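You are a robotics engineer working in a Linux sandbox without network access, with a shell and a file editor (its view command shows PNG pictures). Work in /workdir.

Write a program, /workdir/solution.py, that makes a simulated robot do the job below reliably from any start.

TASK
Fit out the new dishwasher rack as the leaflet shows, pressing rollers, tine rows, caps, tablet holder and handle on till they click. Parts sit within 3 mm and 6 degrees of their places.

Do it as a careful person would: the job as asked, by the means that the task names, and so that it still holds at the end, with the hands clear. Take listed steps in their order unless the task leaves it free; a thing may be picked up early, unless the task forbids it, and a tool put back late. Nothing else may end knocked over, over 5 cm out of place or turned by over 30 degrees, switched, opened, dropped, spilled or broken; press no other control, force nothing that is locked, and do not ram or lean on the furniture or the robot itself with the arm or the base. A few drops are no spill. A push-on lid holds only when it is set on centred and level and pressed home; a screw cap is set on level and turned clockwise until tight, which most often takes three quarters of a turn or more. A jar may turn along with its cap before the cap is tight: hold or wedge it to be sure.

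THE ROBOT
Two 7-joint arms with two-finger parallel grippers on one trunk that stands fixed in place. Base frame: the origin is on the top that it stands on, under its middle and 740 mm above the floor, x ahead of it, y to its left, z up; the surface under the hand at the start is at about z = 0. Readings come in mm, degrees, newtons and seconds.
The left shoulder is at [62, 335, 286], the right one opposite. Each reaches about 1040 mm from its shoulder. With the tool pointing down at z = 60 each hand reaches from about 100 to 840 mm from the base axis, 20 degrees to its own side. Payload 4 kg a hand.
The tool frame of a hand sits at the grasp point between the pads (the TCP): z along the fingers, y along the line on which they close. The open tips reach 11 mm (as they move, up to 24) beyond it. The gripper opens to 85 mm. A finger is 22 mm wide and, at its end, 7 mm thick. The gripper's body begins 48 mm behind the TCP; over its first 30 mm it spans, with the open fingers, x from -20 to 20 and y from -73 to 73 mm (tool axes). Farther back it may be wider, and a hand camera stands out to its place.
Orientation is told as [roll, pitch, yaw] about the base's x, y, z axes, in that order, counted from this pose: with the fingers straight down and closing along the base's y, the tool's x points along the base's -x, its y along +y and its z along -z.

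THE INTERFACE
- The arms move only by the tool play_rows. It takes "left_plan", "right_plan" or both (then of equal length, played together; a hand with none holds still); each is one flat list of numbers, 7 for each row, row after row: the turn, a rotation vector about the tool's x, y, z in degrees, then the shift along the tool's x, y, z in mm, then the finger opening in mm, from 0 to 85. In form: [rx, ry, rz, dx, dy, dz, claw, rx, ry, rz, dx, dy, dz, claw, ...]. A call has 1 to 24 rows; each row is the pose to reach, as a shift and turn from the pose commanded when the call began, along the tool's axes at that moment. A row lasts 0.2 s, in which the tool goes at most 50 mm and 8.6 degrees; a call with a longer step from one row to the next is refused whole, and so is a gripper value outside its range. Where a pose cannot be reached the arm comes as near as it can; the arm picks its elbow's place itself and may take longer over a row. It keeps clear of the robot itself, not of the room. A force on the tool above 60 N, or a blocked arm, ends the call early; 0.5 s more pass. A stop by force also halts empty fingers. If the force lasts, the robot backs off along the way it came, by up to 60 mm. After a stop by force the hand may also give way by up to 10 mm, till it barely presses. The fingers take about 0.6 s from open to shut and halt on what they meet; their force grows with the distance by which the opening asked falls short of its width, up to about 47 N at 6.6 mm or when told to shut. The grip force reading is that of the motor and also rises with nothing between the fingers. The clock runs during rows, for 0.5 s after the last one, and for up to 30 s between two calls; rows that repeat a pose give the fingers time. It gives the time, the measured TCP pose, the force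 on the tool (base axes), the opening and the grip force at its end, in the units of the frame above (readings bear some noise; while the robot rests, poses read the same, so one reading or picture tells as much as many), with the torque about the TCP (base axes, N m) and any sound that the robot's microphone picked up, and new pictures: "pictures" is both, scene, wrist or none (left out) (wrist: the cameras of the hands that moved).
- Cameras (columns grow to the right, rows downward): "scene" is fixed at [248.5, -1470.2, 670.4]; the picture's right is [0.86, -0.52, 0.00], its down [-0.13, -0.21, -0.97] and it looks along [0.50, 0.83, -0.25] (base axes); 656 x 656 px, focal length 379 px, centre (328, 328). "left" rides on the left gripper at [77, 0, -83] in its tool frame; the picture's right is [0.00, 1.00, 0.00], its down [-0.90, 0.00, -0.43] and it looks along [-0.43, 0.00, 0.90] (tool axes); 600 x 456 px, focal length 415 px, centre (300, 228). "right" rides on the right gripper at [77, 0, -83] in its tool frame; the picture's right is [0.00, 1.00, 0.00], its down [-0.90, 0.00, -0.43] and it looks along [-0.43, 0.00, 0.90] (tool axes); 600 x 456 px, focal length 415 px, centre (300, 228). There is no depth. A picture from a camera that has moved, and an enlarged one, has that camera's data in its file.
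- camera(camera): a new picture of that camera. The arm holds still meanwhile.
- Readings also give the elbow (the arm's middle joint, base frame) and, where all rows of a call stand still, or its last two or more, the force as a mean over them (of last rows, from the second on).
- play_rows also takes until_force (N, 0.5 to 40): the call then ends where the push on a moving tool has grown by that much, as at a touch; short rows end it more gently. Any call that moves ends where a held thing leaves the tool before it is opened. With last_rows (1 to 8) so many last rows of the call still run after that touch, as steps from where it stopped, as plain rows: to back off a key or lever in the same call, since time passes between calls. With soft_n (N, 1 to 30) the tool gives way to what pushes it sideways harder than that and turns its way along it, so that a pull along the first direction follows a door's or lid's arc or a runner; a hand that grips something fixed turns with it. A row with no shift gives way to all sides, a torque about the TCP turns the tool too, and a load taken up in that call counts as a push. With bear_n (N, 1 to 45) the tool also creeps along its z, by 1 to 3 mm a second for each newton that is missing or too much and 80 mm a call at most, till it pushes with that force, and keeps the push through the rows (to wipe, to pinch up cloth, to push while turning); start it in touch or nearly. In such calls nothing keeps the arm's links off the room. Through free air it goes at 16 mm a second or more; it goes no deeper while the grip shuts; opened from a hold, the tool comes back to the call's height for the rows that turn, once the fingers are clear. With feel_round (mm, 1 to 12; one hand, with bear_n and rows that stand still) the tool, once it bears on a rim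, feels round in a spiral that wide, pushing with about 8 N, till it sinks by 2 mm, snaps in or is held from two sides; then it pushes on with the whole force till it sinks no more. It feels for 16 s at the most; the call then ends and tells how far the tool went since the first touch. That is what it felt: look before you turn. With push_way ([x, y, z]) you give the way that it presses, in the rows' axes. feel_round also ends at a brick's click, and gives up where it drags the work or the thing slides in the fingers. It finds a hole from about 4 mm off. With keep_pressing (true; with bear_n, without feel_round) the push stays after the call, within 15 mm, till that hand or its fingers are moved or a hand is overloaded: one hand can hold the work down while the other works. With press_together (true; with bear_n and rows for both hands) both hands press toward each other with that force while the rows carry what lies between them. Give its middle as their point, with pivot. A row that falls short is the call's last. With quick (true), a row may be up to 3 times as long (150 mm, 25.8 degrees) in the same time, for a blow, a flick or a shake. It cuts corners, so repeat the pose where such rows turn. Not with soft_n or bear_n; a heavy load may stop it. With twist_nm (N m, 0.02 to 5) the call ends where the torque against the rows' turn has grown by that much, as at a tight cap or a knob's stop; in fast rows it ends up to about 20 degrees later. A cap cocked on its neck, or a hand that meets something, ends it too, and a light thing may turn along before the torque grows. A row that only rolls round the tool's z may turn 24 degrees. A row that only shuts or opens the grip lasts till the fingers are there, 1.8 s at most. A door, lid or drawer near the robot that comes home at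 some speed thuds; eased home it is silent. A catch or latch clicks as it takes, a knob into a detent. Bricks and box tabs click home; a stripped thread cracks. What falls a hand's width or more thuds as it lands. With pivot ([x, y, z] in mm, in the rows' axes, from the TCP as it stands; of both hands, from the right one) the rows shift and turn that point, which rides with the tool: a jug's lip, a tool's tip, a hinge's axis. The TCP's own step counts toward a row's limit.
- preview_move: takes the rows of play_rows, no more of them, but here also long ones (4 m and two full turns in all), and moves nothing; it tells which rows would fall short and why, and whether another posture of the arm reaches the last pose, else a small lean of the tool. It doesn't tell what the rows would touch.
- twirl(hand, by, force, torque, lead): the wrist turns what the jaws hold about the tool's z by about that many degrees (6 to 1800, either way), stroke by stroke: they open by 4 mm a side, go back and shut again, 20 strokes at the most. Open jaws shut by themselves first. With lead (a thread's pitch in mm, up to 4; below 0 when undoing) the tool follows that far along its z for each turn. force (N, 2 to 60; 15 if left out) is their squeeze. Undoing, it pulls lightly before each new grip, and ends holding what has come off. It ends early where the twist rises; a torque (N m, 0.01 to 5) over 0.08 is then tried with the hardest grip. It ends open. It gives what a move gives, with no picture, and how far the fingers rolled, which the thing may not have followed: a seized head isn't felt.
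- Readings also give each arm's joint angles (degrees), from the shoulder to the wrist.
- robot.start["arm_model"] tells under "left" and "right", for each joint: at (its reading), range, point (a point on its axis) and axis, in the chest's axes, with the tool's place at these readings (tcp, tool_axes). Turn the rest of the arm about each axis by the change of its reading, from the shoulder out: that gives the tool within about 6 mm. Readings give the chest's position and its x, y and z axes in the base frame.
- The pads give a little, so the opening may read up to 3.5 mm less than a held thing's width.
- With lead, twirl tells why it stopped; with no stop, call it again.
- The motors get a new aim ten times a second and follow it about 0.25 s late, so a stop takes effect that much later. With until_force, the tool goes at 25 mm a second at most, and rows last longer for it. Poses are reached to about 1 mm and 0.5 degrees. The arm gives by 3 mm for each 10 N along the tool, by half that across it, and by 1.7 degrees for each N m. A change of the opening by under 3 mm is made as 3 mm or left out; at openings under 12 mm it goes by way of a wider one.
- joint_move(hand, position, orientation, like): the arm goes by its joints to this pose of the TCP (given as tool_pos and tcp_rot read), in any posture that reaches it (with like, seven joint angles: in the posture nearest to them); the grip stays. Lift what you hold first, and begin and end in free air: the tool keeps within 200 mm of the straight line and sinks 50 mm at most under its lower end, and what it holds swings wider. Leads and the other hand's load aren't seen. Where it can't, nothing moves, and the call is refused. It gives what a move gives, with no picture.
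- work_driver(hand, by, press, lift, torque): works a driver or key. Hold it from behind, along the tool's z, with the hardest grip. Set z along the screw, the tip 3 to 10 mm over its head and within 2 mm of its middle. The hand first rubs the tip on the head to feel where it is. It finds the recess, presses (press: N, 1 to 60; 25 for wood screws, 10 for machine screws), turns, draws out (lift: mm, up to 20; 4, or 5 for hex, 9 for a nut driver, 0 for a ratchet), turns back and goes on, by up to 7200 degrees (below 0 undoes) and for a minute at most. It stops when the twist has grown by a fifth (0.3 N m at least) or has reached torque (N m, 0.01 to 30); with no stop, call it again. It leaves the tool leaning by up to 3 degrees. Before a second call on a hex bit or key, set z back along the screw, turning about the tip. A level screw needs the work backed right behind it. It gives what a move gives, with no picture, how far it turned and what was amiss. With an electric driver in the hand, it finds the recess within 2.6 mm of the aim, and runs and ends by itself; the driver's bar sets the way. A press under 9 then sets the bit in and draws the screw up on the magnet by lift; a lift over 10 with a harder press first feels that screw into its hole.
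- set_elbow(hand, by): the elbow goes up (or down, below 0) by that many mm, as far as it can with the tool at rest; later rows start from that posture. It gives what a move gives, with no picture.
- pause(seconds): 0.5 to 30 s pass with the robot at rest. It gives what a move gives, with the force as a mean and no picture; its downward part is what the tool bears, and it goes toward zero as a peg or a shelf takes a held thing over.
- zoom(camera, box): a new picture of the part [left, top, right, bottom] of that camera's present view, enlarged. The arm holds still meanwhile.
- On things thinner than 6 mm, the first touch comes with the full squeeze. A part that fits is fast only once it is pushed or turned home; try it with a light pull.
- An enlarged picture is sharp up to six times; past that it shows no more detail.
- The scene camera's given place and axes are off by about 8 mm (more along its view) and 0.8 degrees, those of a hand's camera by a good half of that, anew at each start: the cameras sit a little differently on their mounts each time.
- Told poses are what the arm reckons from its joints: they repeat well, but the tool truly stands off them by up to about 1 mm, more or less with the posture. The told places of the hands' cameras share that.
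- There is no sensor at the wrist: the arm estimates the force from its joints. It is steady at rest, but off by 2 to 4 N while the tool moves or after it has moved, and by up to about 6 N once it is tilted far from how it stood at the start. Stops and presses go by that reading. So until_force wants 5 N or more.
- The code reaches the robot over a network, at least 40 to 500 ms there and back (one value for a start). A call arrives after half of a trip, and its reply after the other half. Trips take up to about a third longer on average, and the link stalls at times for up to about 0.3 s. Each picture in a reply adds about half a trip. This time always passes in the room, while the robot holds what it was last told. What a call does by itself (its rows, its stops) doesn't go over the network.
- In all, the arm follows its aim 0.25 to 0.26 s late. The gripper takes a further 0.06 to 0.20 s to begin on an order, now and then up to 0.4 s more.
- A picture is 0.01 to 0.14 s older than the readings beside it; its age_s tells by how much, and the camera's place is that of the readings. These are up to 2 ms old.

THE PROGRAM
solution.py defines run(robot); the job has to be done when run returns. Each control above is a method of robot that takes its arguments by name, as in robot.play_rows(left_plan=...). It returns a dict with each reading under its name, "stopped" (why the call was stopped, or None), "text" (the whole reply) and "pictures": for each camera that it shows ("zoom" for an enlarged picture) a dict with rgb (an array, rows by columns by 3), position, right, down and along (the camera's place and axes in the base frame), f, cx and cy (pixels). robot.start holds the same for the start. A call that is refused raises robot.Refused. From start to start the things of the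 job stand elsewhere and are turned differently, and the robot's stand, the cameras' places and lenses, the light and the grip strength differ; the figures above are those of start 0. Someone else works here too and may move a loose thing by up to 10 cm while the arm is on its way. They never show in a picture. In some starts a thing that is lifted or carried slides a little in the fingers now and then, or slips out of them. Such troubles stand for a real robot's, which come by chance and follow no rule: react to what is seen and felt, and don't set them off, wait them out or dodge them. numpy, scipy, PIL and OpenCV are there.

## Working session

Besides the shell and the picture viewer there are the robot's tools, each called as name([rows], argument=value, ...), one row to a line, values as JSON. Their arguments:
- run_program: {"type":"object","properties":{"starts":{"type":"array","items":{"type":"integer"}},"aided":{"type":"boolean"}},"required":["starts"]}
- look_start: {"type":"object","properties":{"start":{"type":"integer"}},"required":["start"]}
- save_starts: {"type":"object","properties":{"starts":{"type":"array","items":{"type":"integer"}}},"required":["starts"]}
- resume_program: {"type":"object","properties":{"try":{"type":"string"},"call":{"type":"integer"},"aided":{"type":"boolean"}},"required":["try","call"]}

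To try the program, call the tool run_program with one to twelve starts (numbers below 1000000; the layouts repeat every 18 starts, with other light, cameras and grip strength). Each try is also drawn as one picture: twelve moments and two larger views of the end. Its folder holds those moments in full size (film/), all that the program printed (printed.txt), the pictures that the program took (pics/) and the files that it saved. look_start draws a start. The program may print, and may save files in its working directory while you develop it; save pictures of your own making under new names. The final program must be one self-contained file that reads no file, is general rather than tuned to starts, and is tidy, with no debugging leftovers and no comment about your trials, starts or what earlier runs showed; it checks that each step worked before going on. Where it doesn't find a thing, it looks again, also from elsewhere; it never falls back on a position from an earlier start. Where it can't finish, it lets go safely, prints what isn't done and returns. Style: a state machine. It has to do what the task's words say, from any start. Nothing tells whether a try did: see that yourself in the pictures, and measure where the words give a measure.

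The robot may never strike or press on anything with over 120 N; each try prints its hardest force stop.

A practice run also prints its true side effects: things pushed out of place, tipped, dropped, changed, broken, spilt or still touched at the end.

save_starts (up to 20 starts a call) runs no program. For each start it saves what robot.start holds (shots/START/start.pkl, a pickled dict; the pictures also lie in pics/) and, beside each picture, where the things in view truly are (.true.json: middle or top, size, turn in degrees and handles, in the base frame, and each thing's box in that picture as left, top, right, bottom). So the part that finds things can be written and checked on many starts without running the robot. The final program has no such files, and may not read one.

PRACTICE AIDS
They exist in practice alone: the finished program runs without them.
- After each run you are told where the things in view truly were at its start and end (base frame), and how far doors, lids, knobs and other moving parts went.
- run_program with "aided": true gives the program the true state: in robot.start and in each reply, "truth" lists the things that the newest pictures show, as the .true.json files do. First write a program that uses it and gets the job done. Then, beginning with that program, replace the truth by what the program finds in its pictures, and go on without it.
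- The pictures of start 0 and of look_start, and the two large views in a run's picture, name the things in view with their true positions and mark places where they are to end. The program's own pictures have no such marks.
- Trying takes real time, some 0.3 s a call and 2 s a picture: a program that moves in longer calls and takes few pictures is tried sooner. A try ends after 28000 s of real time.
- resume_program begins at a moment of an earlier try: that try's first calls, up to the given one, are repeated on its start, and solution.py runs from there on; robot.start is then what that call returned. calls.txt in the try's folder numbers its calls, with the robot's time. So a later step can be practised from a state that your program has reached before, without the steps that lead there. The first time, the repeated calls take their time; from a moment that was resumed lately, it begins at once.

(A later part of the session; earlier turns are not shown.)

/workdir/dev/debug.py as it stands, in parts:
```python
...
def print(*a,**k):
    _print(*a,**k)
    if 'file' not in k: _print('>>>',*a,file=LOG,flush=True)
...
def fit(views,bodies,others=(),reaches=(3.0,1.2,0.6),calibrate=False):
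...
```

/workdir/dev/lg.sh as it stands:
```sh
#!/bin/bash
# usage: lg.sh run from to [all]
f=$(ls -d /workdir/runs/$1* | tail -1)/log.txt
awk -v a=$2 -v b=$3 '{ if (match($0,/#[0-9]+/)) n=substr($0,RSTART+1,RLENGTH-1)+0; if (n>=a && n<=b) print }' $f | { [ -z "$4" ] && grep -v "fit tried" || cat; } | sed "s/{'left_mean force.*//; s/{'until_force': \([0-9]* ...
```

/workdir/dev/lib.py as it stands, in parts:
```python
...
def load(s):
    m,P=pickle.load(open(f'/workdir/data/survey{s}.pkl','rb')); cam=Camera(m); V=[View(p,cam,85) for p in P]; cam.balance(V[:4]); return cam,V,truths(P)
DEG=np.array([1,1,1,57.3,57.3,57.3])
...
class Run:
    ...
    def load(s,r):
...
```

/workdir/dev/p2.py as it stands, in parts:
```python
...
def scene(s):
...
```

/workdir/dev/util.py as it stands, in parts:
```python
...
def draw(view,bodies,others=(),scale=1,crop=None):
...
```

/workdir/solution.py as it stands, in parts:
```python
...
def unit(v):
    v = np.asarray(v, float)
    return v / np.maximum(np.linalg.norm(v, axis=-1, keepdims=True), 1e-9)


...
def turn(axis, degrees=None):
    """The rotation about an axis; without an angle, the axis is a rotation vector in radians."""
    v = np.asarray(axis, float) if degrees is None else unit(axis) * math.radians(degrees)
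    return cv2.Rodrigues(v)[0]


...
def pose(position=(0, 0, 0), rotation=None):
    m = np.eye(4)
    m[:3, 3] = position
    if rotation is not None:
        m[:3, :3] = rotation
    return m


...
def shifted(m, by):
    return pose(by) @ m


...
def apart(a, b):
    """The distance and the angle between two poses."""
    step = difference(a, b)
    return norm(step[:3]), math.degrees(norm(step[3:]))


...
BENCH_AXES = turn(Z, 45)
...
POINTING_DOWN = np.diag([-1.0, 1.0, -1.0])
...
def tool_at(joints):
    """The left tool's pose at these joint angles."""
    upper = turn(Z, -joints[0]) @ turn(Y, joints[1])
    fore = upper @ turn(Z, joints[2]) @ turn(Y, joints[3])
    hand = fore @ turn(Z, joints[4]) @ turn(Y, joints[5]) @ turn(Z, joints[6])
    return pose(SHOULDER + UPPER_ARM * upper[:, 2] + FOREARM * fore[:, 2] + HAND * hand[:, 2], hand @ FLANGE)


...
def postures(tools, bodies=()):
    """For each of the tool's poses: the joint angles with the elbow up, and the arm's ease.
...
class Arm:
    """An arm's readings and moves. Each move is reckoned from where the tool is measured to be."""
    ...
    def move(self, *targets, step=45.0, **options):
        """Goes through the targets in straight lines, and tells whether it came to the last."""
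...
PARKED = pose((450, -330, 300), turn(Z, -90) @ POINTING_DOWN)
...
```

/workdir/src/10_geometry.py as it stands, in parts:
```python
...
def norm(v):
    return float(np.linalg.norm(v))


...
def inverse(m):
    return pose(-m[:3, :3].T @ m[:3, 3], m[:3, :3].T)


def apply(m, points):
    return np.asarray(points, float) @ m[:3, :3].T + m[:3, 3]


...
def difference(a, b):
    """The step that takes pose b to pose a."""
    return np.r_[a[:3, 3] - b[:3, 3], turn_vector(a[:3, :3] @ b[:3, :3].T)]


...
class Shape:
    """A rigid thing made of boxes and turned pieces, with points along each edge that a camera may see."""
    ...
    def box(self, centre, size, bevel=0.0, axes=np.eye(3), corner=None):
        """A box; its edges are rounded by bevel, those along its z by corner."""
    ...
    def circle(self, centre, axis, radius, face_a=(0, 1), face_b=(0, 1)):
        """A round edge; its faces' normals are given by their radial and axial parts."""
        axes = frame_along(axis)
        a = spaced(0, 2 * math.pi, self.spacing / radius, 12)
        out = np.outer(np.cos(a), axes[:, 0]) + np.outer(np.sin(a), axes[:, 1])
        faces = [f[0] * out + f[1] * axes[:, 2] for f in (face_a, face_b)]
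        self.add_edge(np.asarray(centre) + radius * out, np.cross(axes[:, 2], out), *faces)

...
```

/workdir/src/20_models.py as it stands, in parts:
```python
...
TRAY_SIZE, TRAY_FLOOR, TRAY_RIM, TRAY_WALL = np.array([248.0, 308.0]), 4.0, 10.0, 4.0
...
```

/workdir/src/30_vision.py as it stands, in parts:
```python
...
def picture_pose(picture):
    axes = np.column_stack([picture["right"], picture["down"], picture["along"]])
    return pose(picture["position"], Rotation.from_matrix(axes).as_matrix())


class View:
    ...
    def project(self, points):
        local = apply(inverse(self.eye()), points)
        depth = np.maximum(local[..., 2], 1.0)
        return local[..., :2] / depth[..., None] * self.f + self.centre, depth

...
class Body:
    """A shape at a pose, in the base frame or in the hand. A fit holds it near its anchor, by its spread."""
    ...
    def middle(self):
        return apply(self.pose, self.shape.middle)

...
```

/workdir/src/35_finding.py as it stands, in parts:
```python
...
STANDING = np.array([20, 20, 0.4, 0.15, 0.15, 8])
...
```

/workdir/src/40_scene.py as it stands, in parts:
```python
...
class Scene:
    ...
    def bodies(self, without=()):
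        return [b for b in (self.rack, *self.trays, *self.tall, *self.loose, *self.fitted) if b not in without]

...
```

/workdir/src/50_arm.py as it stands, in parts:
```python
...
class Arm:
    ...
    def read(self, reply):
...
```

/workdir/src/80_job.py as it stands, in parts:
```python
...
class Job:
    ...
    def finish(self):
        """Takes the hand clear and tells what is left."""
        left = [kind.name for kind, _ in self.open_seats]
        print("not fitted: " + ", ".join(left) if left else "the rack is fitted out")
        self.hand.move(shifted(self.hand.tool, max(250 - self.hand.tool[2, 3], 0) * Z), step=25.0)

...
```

View /tmp/s.png

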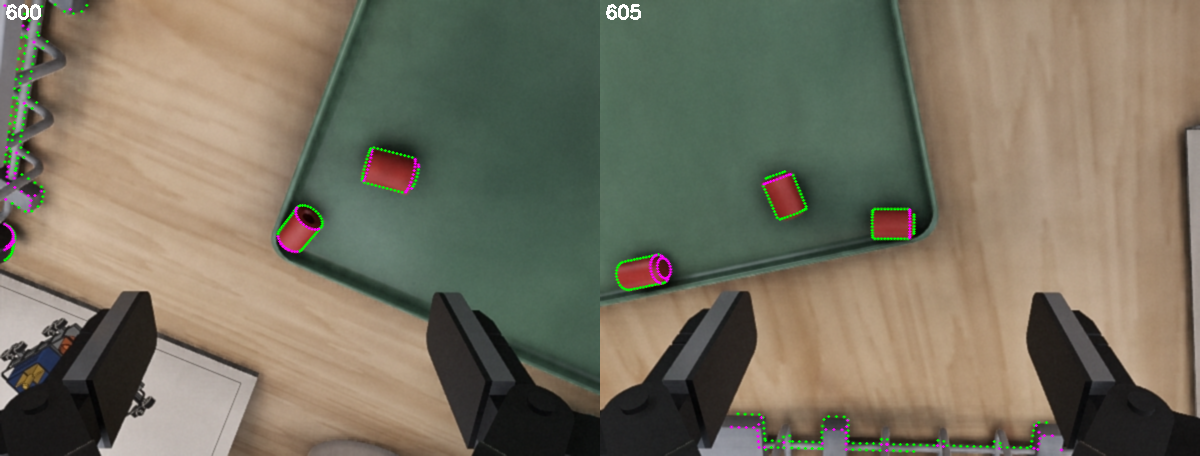

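```bash
cd /workdir; python3 - <<'E'
import json,glob
for f in sorted(glob.glob('shots/*/pics/*left.true.json'))[:3]:
    j=json.load(open(f)); T=j['things'] if isinstance(j,dict) else j
    for t in T:
        if 'tray' in t['name'] or 'rack' in t['name'] or 'wall' in t['name']: print(f[:9],t)
E
dev/lg.sh 024_start5 678 696 | cut -c1-150; grep -l "fingers met" runs/*/log.txt | tr '\n' ' '; for r in runs/02[2-4]*; do grep -B14 "fingers met" $r/log.txt | grep "plan\|TOUCH\|stopped" | cut -c1-140; done
```

```text
shots/0/p {'name': 'wire rack frame', 'centre': [461.0, 394.0, 44.0], 'size': [320.0, 220.0, 88.0], 'yaw': 46.0, 'tilt': 0, 'foot_top_z': [0.0, 88.0], 'box': [39, 0, 385, 319]}
shots/0/p {'name': 'rack handle', 'centre': [167.0, 130.0, 13.0], 'size': [85.0, 17.0, 22.0], 'yaw': -143.0, 'tilt': 90, 'foot_top_z': [4.0, 21.0]}
shots/1/p {'name': 'wire rack frame', 'centre': [493.0, 372.0, 44.0], 'size': [320.0, 220.0, 88.0], 'yaw': 45.0, 'tilt': 0, 'foot_top_z': [0.0, 88.0], 'box': [0, 4, 233, 344]}
shots/1/p {'name': 'rack handle', 'centre': [122.0, 189.0, 9.0], 'size': [85.0, 17.0, 22.0], 'yaw': 59.0, 'tilt': 90, 'foot_top_z': [0.0, 17.0]}
shots/10/ {'name': 'wire rack frame', 'centre': [501.0, 337.0, 44.0], 'size': [320.0, 220.0, 88.0], 'yaw': 49.0, 'tilt': 0, 'foot_top_z': [0.0, 88.0], 'box': [0, 0, 241, 321]}
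shots/10/ {'name': 'rack handle', 'centre': [198.0, 127.0, 15.0], 'size': [85.0, 17.0, 22.0], 'yaw': 45.0, 'tilt': 0, 'foot_top_z': [4.0, 26.0]}
 #678 camera
 fit level prong cap sup 0.96 n82 d[ 0. -0. 0. -0. -0. 0.] at[297.1 266.4 10.9] 
 fit level prong cap sup 0.96 n81 d[ 0. -0.1 0. 0. 0. -0.1] at[297.2 266.3 10.9] 
 truth prong cap [-15.8 48.3 -0.1] 90 mine 90 [2.0, 20.0]
== prepare #678 t=1270 cpu=79
 plan r1:18.7 h1 7u/0>7u/0 g33,27 part-in-tool [-5. 0. 23.9] pick [295.6 265.4 35.3] place [743.5 429.6 34.9]
== grasp #678 t=1270 cpu=86
 #679 play n=10 p[288.1 258.2 120. ] F[ 0.6 -0.9 0.5] w85.3/0 
 #680 play n=9 p[295.8 265.4 113.9] F[ 0.4 -0.4 1.3] w85.3/0 
 #681 play u7 n=5 p[295.2 265.4 95.3] F[ 1.3 -0.2 1.4] w85.3/0 
 #682 camera
 fit grasp prong cap sup 0.93 n41 d[ 0.2 -0.2 0. 0.2 0.1 0.6] at[297.3 266.1 11. ] 
 #683 play n=1 p[295.3 265.5 95.4] F[ 1.3 -0.1 1.4] w32.6/0 
 #684 play u7 n=9 p[296.1 264.3 60.7] F[ 0.6 -1.7 0.4] w32.6/0 
 #685 play u7 n=8 p[295.6 264.9 36.6] F[ 1.2 -0.6 3.4] w32.6/0 TOUCH row 8
 #686 play n=2 p[295.6 264.9 36.5] F[ 1. -0.8 5.7] w32.6/0 
 #687 play n=2 p[295.6 264.9 36.5] F[ 1. -0.8 5.7] w32.6/0 
 #688 play n=1 p[295.5 265.3 37.2] F[0.3 0.6 6.4] w19.0/38 
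 #689 play u15 n=4 p[296.1 265.2 50. ] F[-0.8 -1. -0.7] w19.0/38 
== carry #689 t=1297 cpu=86
 #690 play n=14 p[543.8 324.9 133.9] F[-0.5 -0.1 1.8] w19.0/38 
 #691 play n=13 p[742.9 430.5 134.5] F[ 0.6 -1.5 0.4] w19.0/38 
 #692 play u7 n=14 p[743.1 429.2 71.6] F[ 0.3 -1.3 1.8] w19.0/37 
 #693 camera
 fit held prong cap sup 0.88 n22 d[ 2.1 0.3 1.7 -0.1 -0. 1.1] at[-3.1 0.2 25.6] 
 fit held prong cap sup 0.88 n22 d[1.1 0.2 3.2 0.9 0.5 2.5] at[-4.3 0.2 27.3] 
== set_down #693 t=1307 cpu=87
 #694 play u7 n=7 p[741.2 430.7 42. ] F[ 0.4 -0.5 2.8] w19.0/38 
 #695 play u7 n=5 p[741.5 429.2 37. ] F[-0.5 -0.6 4.6] w19.0/37 
 #696 play n=1 p[741.5 429.1 36.7] F[ 0.1 -0.7 3.4] w27.2/0 
runs/016_start2/log.txt runs/018_start4/log.txt runs/024_start12/log.txt runs/024_start5/log.txt     #466 play {'until_force': 7.0} n=8 p[796.4 479.5  64.9] F[0.  0.3 0.3] w64.5/0 {'stopped': "stopped in row 6 (left hand): the force on t
    #608 play {'until_force': 7.0} n=8 p[304.3 270.5  37.1] F[ 0.4 -0.3  3.3] w23.1/0 {'stopped': "stopped in row 8 (left hand): the force o
   plan r1:18.0 h1 7u/0>7u/0 g23,27 part-in-tool [ 5.   0.  23.9] pick [303.9 270.6  33.9] place [733.5 429.6  33.6]
    #633 play {'until_force': 7.0} n=8 p[303.7 270.8  37.2] F[ 1.4 -1.6  1.6] w22.8/0 {'stopped': "stopped in row 8 (left hand): the force o
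    #659 play {'until_force': 7.0} n=8 p[304.1 271.2  37.1] F[-0.5 -0.5  2.5] w22.8/0 {'stopped': "stopped in row 8 (left hand): the force ogrep: runs/022_start13/log.txt: No such file or directory
grep: runs/022_start17/log.txt: No such file or directory
grep: runs/022_start2/log.txt: No such file or directory
grep: runs/022_start3/log.txt: No such file or directory
grep: runs/023_start1/log.txt: No such file or directory
```

```bash
cd /workdir; cat > dev/t4.py <<'E'
exec(open('/workdir/dev/lib.py').read())
for name,calls in (('024_start5',[600,626,651,678]),('024_start3',[578,649]),('024_start7',[520,591])):
    run=Run(name); V=[]
    for c in calls:
        v,S,part,held=run.load(c); V+=v
    tray=min(S.trays,key=lambda t:norm(t.middle()-part.middle()))
    for h in (9,10,11,12,13,14,15):
        s=Shape('green',3.0); s.box((0,0,h/2),(*TRAY_SIZE,h),2.5,corner=11); s.finish()
        b=Body('tray',s,tray.pose,STANDING); fit(V,[b],S.bodies(S.trays),(4,1.5,.6)); print(name,h,round(b.support,3),difference(b.pose,tray.pose)*DEG)
E
python3 dev/t4.py; python3 - <<'E'
exec(open('/workdir/dev/lib.py').read())
run=Run('024_start5'); V,S,part,held=run.load(600); ims=[]
for v in V:
    c=v.project(part.middle())[0].astype(int); ims.append(draw(v,[],(),6,(c[0]-60,c[1]-50,c[0]+60,c[1]+50)))
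cv2.imwrite('/tmp/s.png',np.hstack(ims))
E
```

```text
024_start5 9 0.944 [-0.23  1.63  2.86 -0.07 -0.13  0.07]
024_start5 10 0.946 [ 0.03  1.47  2.08 -0.03 -0.09  0.08]
024_start5 11 0.946 [ 0.28  1.3   1.29  0.02 -0.04  0.09]
024_start5 12 0.947 [0.5  1.07 0.48 0.08 0.03 0.09]
024_start5 13 0.952 [ 0.71  0.85 -0.32  0.13  0.1   0.1 ]
024_start5 14 0.96 [ 0.94  0.64 -1.13  0.19  0.17  0.11]
024_start5 15 0.965 [ 1.17  0.41 -1.95  0.25  0.23  0.12]
024_start3 9 0.866 [-1.08  1.62  1.66  0.3  -0.45  0.01]
024_start3 10 0.898 [-1.38  1.43  2.11 -0.11  0.23 -0.01]
024_start3 11 0.893 [-1.52  1.37  1.29 -0.09  0.17  0.  ]
024_start3 12 0.892 [-1.65  1.3   0.48 -0.06  0.11  0.01]
024_start3 13 0.897 [-1.8   1.21 -0.33 -0.01  0.04  0.  ]
024_start3 14 0.897 [-1.92  1.14 -1.15  0.03 -0.04  0.01]
024_start3 15 0.835 [-2.06  0.96 -2.02  0.19 -0.12 -0.04]
024_start7 9 0.793 [-0.38  1.26  1.65 -0.06  0.64  0.07]
024_start7 10 0.779 [-0.33  1.36  0.81 -0.07  0.67  0.06]
024_start7 11 0.856 [0.11 1.17 1.27 0.04 0.03 0.09]
024_start7 12 0.821 [0.04 1.17 0.42 0.07 0.03 0.07]
024_start7 13 0.775 [-0.22  1.1  -0.34  0.04 -0.04  0.01]
024_start7 14 0.762 [-0.45  0.99 -1.14 -0.01 -0.16  0.  ]
024_start7 15 0.751 [-0.63  0.85 -1.98 -0.02 -0.25  0.01]
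```

View /tmp/s.png

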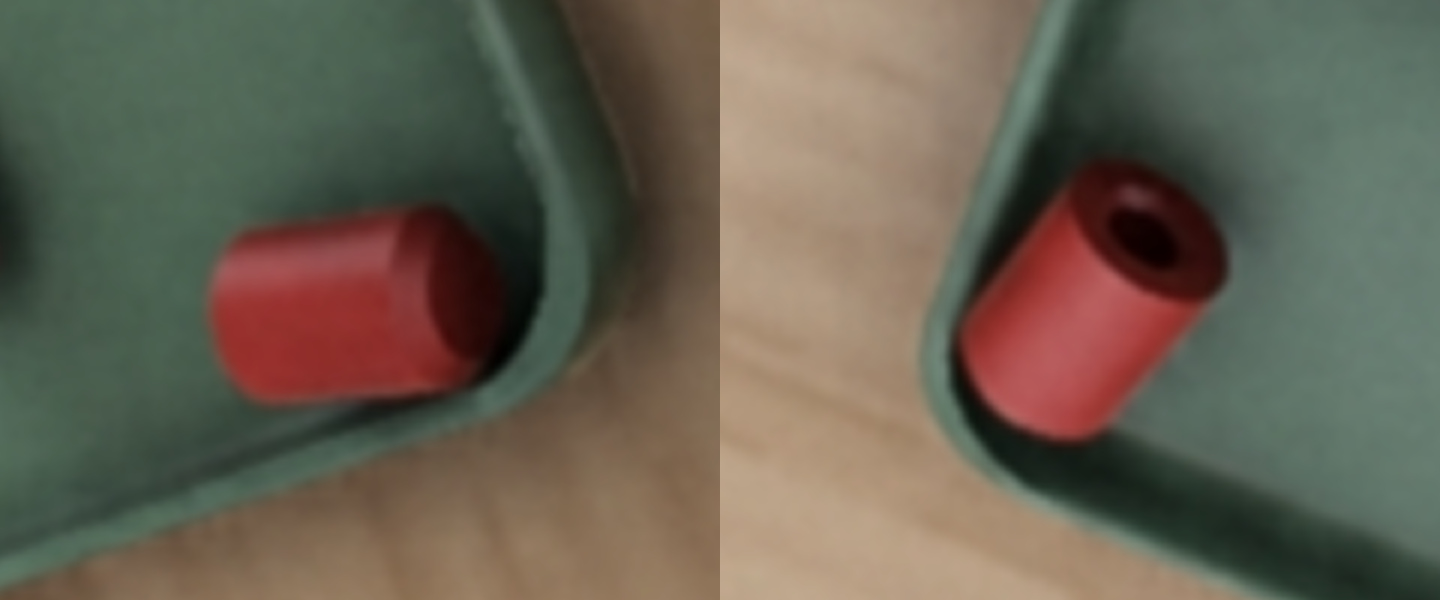

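```bash
cd /workdir; grep -h -B3 -A3 " join " runs/*/log.txt | cut -c1-330 | head -40; grep -c "leant" runs/*/log.txt | grep -v ":0"; cat dev/x2.py | head -40; cat dev/k1.py | head -30
```

```text
    #230 play  n=1 p[535.3 210.6 113.1] F[-1.3  1.8 -3.3] w85.2/0 {'left_mean force': [-1.34, 1.79, -3.23], 'right_mean force': [0.83, 0.91, 0.66]}
    #231 play  n=19 p[487.  268.5 101.1] F[-1.6  3.  -0.8] w85.2/0 {'stopped': 'stopped in row 19 (left hand): the arm was blocked (upper arm on something outside); the commanded pose is now the measured one', 'the left upper arm leant on something, up to 24 N': '', 'stops so far': 1, 'stopped in row 19 (left hand)': 'the arm wa
    #232 play  n=3 p[486.5 267.9 161.4] F[ 0.6  3.5 -2.3] w85.2/0 {'stops so far': 1}
    #233 join {'hand': 'left', 'position': [478.53995293278894, 281.521343709444, 159.94596548135763], 'orientation': [-9.975424091147007, 63.26067115541624, 120.43035273735316], 'like': [-34.161586367378895, 51.409942586483474, 0.0, 136.9280714104633, 78.63657574088181, -65.05931585571618, 14.112829242518218]} n=0 p[478.6 281.9
    #234 play  n=5 p[478.5 281.2  99.5] F[-0.3  2.9 -1.3] w85.2/0 {'stops so far': 1}
    #235 camera
    #236 play  n=19 p[551.6 180.1 145.1] F[-0.6  2.  -0.9] w85.2/0 {'stops so far': 1}
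--
== carry  #108 t=222 cpu=26
    #109 play  n=24 p[624.6 731.9  67.1] F[-3.2  0.8 -4.9] w67.9/37 {'stopped': 'stopped in row 22 (left hand): the arm was blocked (upper arm on something outside); the commanded pose is now the measured one', 'the left upper arm leant on something, up to 64 N': '', 'hardest press of base, trunk or arm so far': '59 N', 'stops s
    #110 play  n=3 p[625.7 730.9  71.6] F[ 3.2 -2.1  2.9] w67.9/37 {'stopped': 'stopped in row 2 (left hand): the arm was blocked (upper arm on something outside); the commanded pose is now the measured one', 'the left upper arm leant on something, up to 56 N': '', 'hardest press of base, trunk or arm so far': '59 N', 'stops so 
    #111 join {'hand': 'left', 'position': [621.9555243591632, 748.353565847996, 114.72473739823373], 'orientation': [0.0, 59.999999999999986, 150.0], 'like': [-59.157825113729636, 72.71646496000828, 0.0, 57.08226865243847, -66.52876395985477, 70.74178353826639, 125.53597349567801]} n=0 p[621.7 748.  114.7] F[-1.4 -2.  -3.4] w67
    #112 play  n=4 p[622.7 748.7  55.1] F[-3.3 -2.6 -2.5] w67.9/36 {'hardest press of base, trunk or arm so far': '59 N', 'stops so far': 2}
    #113 camera
      fit measure_held roller clip sup 0.41 n118 d[-0.2 -0.1  1.5  0.1  0.9  0. ] at[ 3.6 -0.  14.6] 
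--
    #166 play  n=3 p[758.2 443.6 138.8] F[ 0.4  2.  -1.3] w67.9/46 
    #167 play  n=5 p[760.2 441.3  77.3] F[ 0.4  3.9 -0.5] w67.9/46 {'stopped': 'stopped in row 5 (left hand): the force on the tool passed its limit at 60 N (the readings are from after the stop); the commanded pose is now the measured one', 'stops so far': '1, the hardest at 60 N', 'stopped in row 5 (left hand)': 'the force on 
    #168 play  n=3 p[759.8 441.4 138.6] F[ 0.2  2.  -2.6] w67.9/46 {'stops so far': '1, the hardest at 60 N'}
    #169 join {'hand': 'left', 'position': [758.8852647184102, 441.9555243591632, 113.52633976182015], 'orientation': [0.0, 59.999999999999986, -120.00000000000001], 'like': [12.01000631367174, 66.05064180387971, 0.0, 76.094047083589, 83.37635285852129, 56.01876541455153, -135.26128757307558]} n=0 p[758.7 442.1 114. ] F[ 0.3  1.
    #170 play {'until_force': 7.0} n=14 p[758.9 441.6  83.9] F[0.1 1.8 1.3] w67.9/46 {'stopped': "stopped in row 9 (left hand): the force on the tool changed by as much as was asked; the commanded pose now lies on the row's line, as far along as the tool got", 'stops so far': '1, the hardest at 60 N', 'stopped in row 9 (left han
    #171 play {'until_force': 7.0} n=12 p[759.8 442.   83.3] F[-0.9  2.6  1.1] w67.9/46 {'stopped': "stopped in row 3 (left hand): the force on the tool changed by as much as was asked; the commanded pose now lies on the row's line, as far along as the tool got", 'stops so far': '1, the hardest at 60 N', 'stopped in row 3 (left 
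    #172 play {'until_force': 7.0} n=24 p[759.6 442.1  83.2] F[-0.1  3.   0.2] w67.9/46 {'stopped': "stopped in row 6 (left hand): the force on the tool changed by as much as was asked; the commanded pose now lies on the row's line, as far along as the tool got", 'stops so far': '1, the hardest at 60 N', 'stopped in row 6 (left 
--
== inspect  #212 t=395 cpu=25
    #213 play  n=6 p[580.5 779.2  68.9] F[-0.8 -2.2 -2.4] w85.0/0 {'stopped': 'stopped in row 6 (left hand): the arm was blocked; the commanded pose is now the measured one', 'the left forearm leant on something, up to 31 N': '', 'hardest press of base, trunk or arm so far': '35 N', 'stops so far': 1, 'stopped in row 6 (left han
    #214 play  n=3 p[580.8 778.6 127.5] F[-1.3  0.2 -2.9] w85.0/0 {'the left forearm leant on something, up to 11 N': '', 'hardest press of base, trunk or arm so far': '35 N', 'stops so far': 1}
    #215 join {'hand': 'left', 'position': [567.9663790382106, 794.3982960138384, 126.58324210404334], 'orientation': [27.993622215258373, 58.456456531202335, 177.81470230520628], 'like': [-65.58248176924582, 77.85329046855193, 0.0, 43.7357146593598, -61.63714016086953, 83.43029809567054, 106.23937142758511]} n=0 p[583.2 777.1 1
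    #216 play {'until_force': 7.0} n=15 p[584.3 778.1 110. ] F[-2.  -0.6 -2.5] w85.0/0 {'stopped': "stopped in row 7 (left hand): the force on the tool changed by as much as was asked; the commanded pose now lies on the row's line, as far along as the tool got", 'the left forearm leant on something, up to 41 N': '', 'hardest pre
    #217 camera
    #218 play  n=15 p[654.6 707.6 106.3] F[ 0.3 -0.5 -0.4] w85.0/0 {'the left forearm leant on something, up to 13 N': '', 'hardest press of base, trunk or arm so far': '35 N', 'stops so far': 2}
--
== inspect  #239 t=445 cpu=28
    #240 play  n=5 p[583.1 780.   74.8] F[-2.6 -0.6 -1.8] w85.0/0 {'stopped': 'stopped in row 5 (left hand): the arm was blocked; the commanded pose is now the measured one', 'the left forearm leant on something, up to 94 N': '', 'hardest press of base, trunk or arm so far': '35 N', 'stops so far': 3, 'stopped in row 5 (left han
    #241 play  n=3 p[582.7 779.9 136.4] F[-1.4 -1.2 -3. ] w85.0/0 {'the left forearm leant on something, up to 8 N': '', 'hardest press of base, trunk or arm so far': '35 N', 'stops so far': 3}
    #242 join {'hand': 'left', 'position': [571.6502440952033, 789.816170163889, 133.393184261579], 'orientation': [11.262215632800975, 63.18548368474481, 151.4437803890148], 'like': [-64.77763951529212, 84.20112439672532, 0.0, 27.822207101430845, -59.78135958343276, 93.55634274589389, 111.080210288309]} n=0 p[586.2 777.1 141.5]
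    #243 play {'until_force': 7.0} n=16 p[588.1 775.8 122.2] F[-3.8 -1.2 -1.4] w85.0/0 {'stopped': "stopped in row 7 (left hand): the force on the tool changed by as much as was asked; the commanded pose now lies on the row's line, as far along as the tool got", 'the left forearm leant on something, up to 33 N': '', 'hardest pre
    #244 camera
    #245 play  n=16 p[653.4 697.2 113.5] F[-0.9  0.1  0.2] w85.0/0 {'left_mean force': [-0.76, 0.09, 0.21], 'right_mean force': [0.27, 0.15, 0.94], 'the left forearm leant on something, up to 11 N': '', 'hardest press of base, trunk or arm so far': '35 N', 'stops so far': 4}
--
runs/015_start0/log.txt:1
runs/015_start2/log.txt:6
runs/016_start2/log.txt:35
runs/024_start12/log.txt:2
runs/024_start5/log.txt:1
np.set_printoptions(precision=1,suppress=True,linewidth=200)
class A(Arm):
    def read(s,r): Arm.read(s,r); s.r=r
def run(robot):
    a=A(robot,'left'); a.gap=76.0
    def show(k): print(k,a.r['t'],a.joints,a.tool[:3,3],a.r['left_elbow'],postures(a.tool[None])[0][0],a.stopped)
    show('start')
    for by in (30,300,300):
        try:
            r=robot.set_elbow(hand='left',by=by); a.read(r); show(by); print(r['text'][:150].replace('\n','|'), r['text'][-200:].replace('\n','|'))
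        except robot.Refused as e: print('refused',e)
    t=a.tool
    a.move(shifted(t,(0,0,50))); show('up')
    a.move(shifted(t,(-100,-150,50))); show('side')
    a.move(shifted(t,(0,0,50))); show('back')
exec(open('/workdir/dev/lib.py').read())
print(len(finger_points(20)[0]),(finger_points(20)[0][:,2]>-55).sum(),len(PALM_POINTS))
for k in LEAFLET_ORDER:
    t=time.time(); G,c,r,h=k.grips; print(k.name,len(G),np.bincount(h),'%.1f'%(time.time()-t),[c[h==i].min().round(1) for i in set(h)])
```

```bash
cd /workdir; cat > dev/x3.py <<'E'
np.set_printoptions(precision=1,suppress=True,linewidth=200)
class A(Arm):
    def read(s,r): Arm.read(s,r); s.r=r
def run(robot):
    Arm(robot,'right').move(PARKED)
    a=A(robot,'left'); rng=np.random.default_rng(1); t=robot.pause(seconds=0.5)['t']; n=0
    while n<26:
        tilt=rng.choice([0,20,45,60]); R=turn(Z,rng.uniform(0,360))@turn(Y,tilt*rng.choice([-1,1]))@POINTING_DOWN
        tool=pose(BENCH_AXES@(rng.uniform(250,900),rng.uniform(-250,-50),330),R)
        if n%4==3: tool=shifted(a.tool,(rng.uniform(-30,30),rng.uniform(-30,30),0))
        j,e=postures(tool[None]); j=j[0]
        if e[0]<8: continue
        n+=1; j0=a.joints; t0=a.tool
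        path=np.array([tool_at(j0+(j-j0)*s)[:3,3] for s in np.linspace(0,1,40)])
        d=unit(tool[:3,3]-t0[:3,3]); off=np.linalg.norm(np.cross(path-t0[:3,3],d),axis=1).max()
        ang=Rotation.from_matrix(tool[:3,:3]@POINTING_DOWN).as_euler('xyz',degrees=True)
        try:
            r=robot.joint_move(hand='left',position=tool[:3,3].tolist(),orientation=ang.tolist(),like=j.tolist()); a.read(r)
            print('dt %.1f dj %.0f dp %.0f off %.0f sink %.0f'%(r['t']-t,np.abs(j-j0).max(),norm(tool[:3,3]-t0[:3,3]),off,330-path[:,2].min()),'jerr',(a.joints-j).round().astype(int),'%.1f %.1f'%apart(a.tool,tool),a.stopped or '', {k:v for k,v in r.items() if ' ' in k and not any(w in k for w in('joint a','chest','mean'))} or ''); t=r['t']
        except robot.Refused as e: print('refused dj %.0f off %.0f sink %.0f'%(np.abs(j-j0).max(),off,330-path[:,2].min()),e)
E
cp solution.py /tmp/solution_debug.py; cat src/*.py dev/x3.py > solution.py
```

```text
(no output)
```

run_program(starts=[0], aided=true)

```text
start 0: the program ran to its end; ended at 154 s after 28 calls; force stops 0; side effects: none; picture: runs/025_start0/film.png
truly, at the start (base frame, mm): wire rack frame middle [461.0, 394.0, 44.0], turned 46.0 degrees; cutlery holder middle [663.0, 529.0, 35.0], turned 45.0 degrees; cutlery divider middle [722.0, 589.0, 45.0], turned 45.0 degrees; tine row middle [371.0, -10.0, 30.0], turned 45.0 degrees; tine row middle [334.0, 26.0, 30.0], turned 45.0 degrees; tine row middle [298.0, 63.0, 30.0], turned 45.0 degrees; tine row middle [260.0, 126.0, 12.0], turned -124.0 degrees; rack handle middle [167.0, 130.0, 13.0], turned -143.0 degrees; roller clip middle [764.0, 410.0, 21.0], turned 45.0 degrees; roller clip middle [802.0, 449.0, 21.0], turned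 45.0 degrees; roller clip middle [841.0, 488.0, 21.0], turned 45.0 degrees; roller clip middle [945.0, 568.0, 9.0], turned -127.0 degrees; prong cap middle [435.0, 118.0, 11.0], turned 173.0 degrees; prong cap middle [298.0, 260.0, 11.0], turned -29.0 degrees; prong cap middle [447.0, 68.0, 11.0], turned -172.0 degrees; prong cap middle [522.0, 96.0, 7.0], turned -4.0 degrees
truly, at the end (base frame, mm): wire rack frame middle [461.0, 394.0, 44.0], turned 46.0 degrees; cutlery holder middle [663.0, 529.0, 35.0], turned 45.0 degrees; cutlery divider middle [722.0, 589.0, 45.0], turned 45.0 degrees; tine row middle [371.0, -10.0, 30.0], turned 45.0 degrees; tine row middle [334.0, 26.0, 30.0], turned 45.0 degrees; tine row middle [298.0, 63.0, 30.0], turned 45.0 degrees; tine row middle [260.0, 126.0, 12.0], turned -124.0 degrees; rack handle middle [167.0, 130.0, 13.0], turned -143.0 degrees; roller clip middle [764.0, 410.0, 21.0], turned 45.0 degrees; roller clip middle [802.0, 449.0, 21.0], turned 45.0 degrees; roller clip middle [841.0, 488.0, 21.0], turned 45.0 degrees; roller clip middle [945.0, 568.0, 9.0], turned -127.0 degrees; prong cap middle [298.0, 260.0, 11.0], turned -29.0 degrees; prong cap middle [369.0, 192.0, 11.0], turned -58.0 degrees; prong cap middle [317.0, 202.0, 11.0], turned 153.0 degrees; tablet holder middle [758.0, 656.0, 18.0], turned 93.0 degrees
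dt 5.6 dj 95 dp 272 off 42 sink 33 jerr [1 0 1 0 0 1 0] 0.7 0.3  
dt 7.5 dj 133 dp 158 off 51 sink 35 jerr [-2  0 -2  0  0  0  0] 0.3 0.2  
dt 10.7 dj 199 dp 145 off 23 sink 14 jerr [1 0 1 0 0 0 0] 0.5 0.2  
dt 0.9 dj 3 dp 18 off 1 sink -0 jerr [ 1  0  2  0 -1  0  1] 0.7 0.1  
dt 6.6 dj 116 dp 119 off 109 sink 92 jerr [9 0 9 0 0 0 0] 0.6 0.1  
dt 6.0 dj 104 dp 292 off 158 sink 19 jerr [-4  0 -3  0  0  0  0] 0.4 0.2  
dt 9.8 dj 180 dp 168 off 149 sink 16 jerr [-14   0 -13   0   1   0   0] 0.8 0.1  
dt 1.5 dj 16 dp 19 off 1 sink -0 jerr [-3  0 -2  0  1  0  0] 0.2 0.1  
dt 5.5 dj 94 dp 211 off 147 sink 0 jerr [ 1  0  2  0 -1  0  1] 0.4 0.2  
dt 2.6 dj 36 dp 73 off 7 sink 0 jerr [-1  0 -2  0  2  0 -1] 0.4 0.2  
dt 4.5 dj 85 dp 283 off 32 sink 1 jerr [-4  0 -3  0  0 -1  1] 0.5 0.3  
dt 0.9 dj 3 dp 10 off 2 sink 0 jerr [-3  0 -2  0 -1 -1  1] 0.3 0.1  
dt 11.1 dj 206 dp 352 off 36 sink 0 jerr [ 1  0  2  0  0 -1  0] 0.4 0.3  
dt 13.1 dj 246 dp 369 off 47 sink 18 jerr [-9  0 -9  0  0  0  0] 0.5 0.1  
dt 1.6 dj 15 dp 103 off 3 sink 1 jerr [-1  0 -2  0  0  0  0] 0.8 0.4  
dt 0.9 dj 3 dp 16 off 2 sink 1 jerr [-1  0 -2  0  1  0  0] 0.3 0.1  
dt 6.5 dj 112 dp 180 off 10 sink 3 jerr [0 0 0 0 0 0 0] 0.6 0.3  
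dt 2.4 dj 31 dp 152 off 7 sink 1 jerr [-1  0 -1  0  0  0  0] 0.5 0.2  
dt 6.9 dj 124 dp 313 off 36 sink 0 jerr [ 1  0  2 -1 -1  1  1] 0.4 0.3  
dt 1.1 dj 7 dp 25 off 2 sink -0 jerr [ 1  0  2  0 -1  0  1] 0.7 0.1  
dt 8.8 dj 159 dp 167 off 12 sink 8 jerr [-7  0 -7  0  1  0  0] 0.3 0.1  
dt 8.6 dj 134 dp 128 off 130 sink 100 jerr [0 0 0 0 0 0 0] 0.5 0.1  
dt 4.9 dj 80 dp 205 off 48 sink 19 jerr [-3  0 -3  0  0  0  0] 0.4 0.1  
dt 0.9 dj 3 dp 26 off 2 sink 0 jerr [-2  0 -2  0  0  0  0] 0.4 0.1  
dt 7.8 dj 140 dp 219 off 67 sink 16 jerr [12  0 12  1 -1  0  1] 0.6 0.2  
dt 12.6 dj 234 dp 157 off 23 sink 22 jerr [3 0 4 0 0 1 0] 0.5 0.3
```

```bash
cd /workdir; cat > /tmp/w.py <<'E'
exec(open('/workdir/dev/lib.py').read())
ims=[]
for s in (0,5,12,7):
    f=sorted(glob.glob(f'/workdir/shots/{s}/pics/*scene.png'))[0]; j=json.load(open(f[:-3]+'json')); im=cv2.imread(f)
    E=inverse(picture_pose(j))
    im=cv2.resize(im,None,fx=3,fy=3,interpolation=cv2.INTER_CUBIC)
    for v,c in ((-350,(255,0,0)),(330,(0,255,0)),(400,(0,0,255)),(470,(0,255,255))):
        P=apply(E,np.array([BENCH_AXES@(u,v,0) for u in np.arange(-200,1500,50)])); px=(P[:,:2]/P[:,2:]*j['f']+[j['cx'],j['cy']])*3
        for p in px: cv2.circle(im,tuple(p.astype(int).tolist()),2,c,-1)
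    ims.append(im[700:1300,350:1250])
cv2.imwrite('/tmp/s.png',np.vstack([np.hstack(ims[:2]),np.hstack(ims[2:])]))
E
python3 /tmp/w.py
```

```text
(no output)
```

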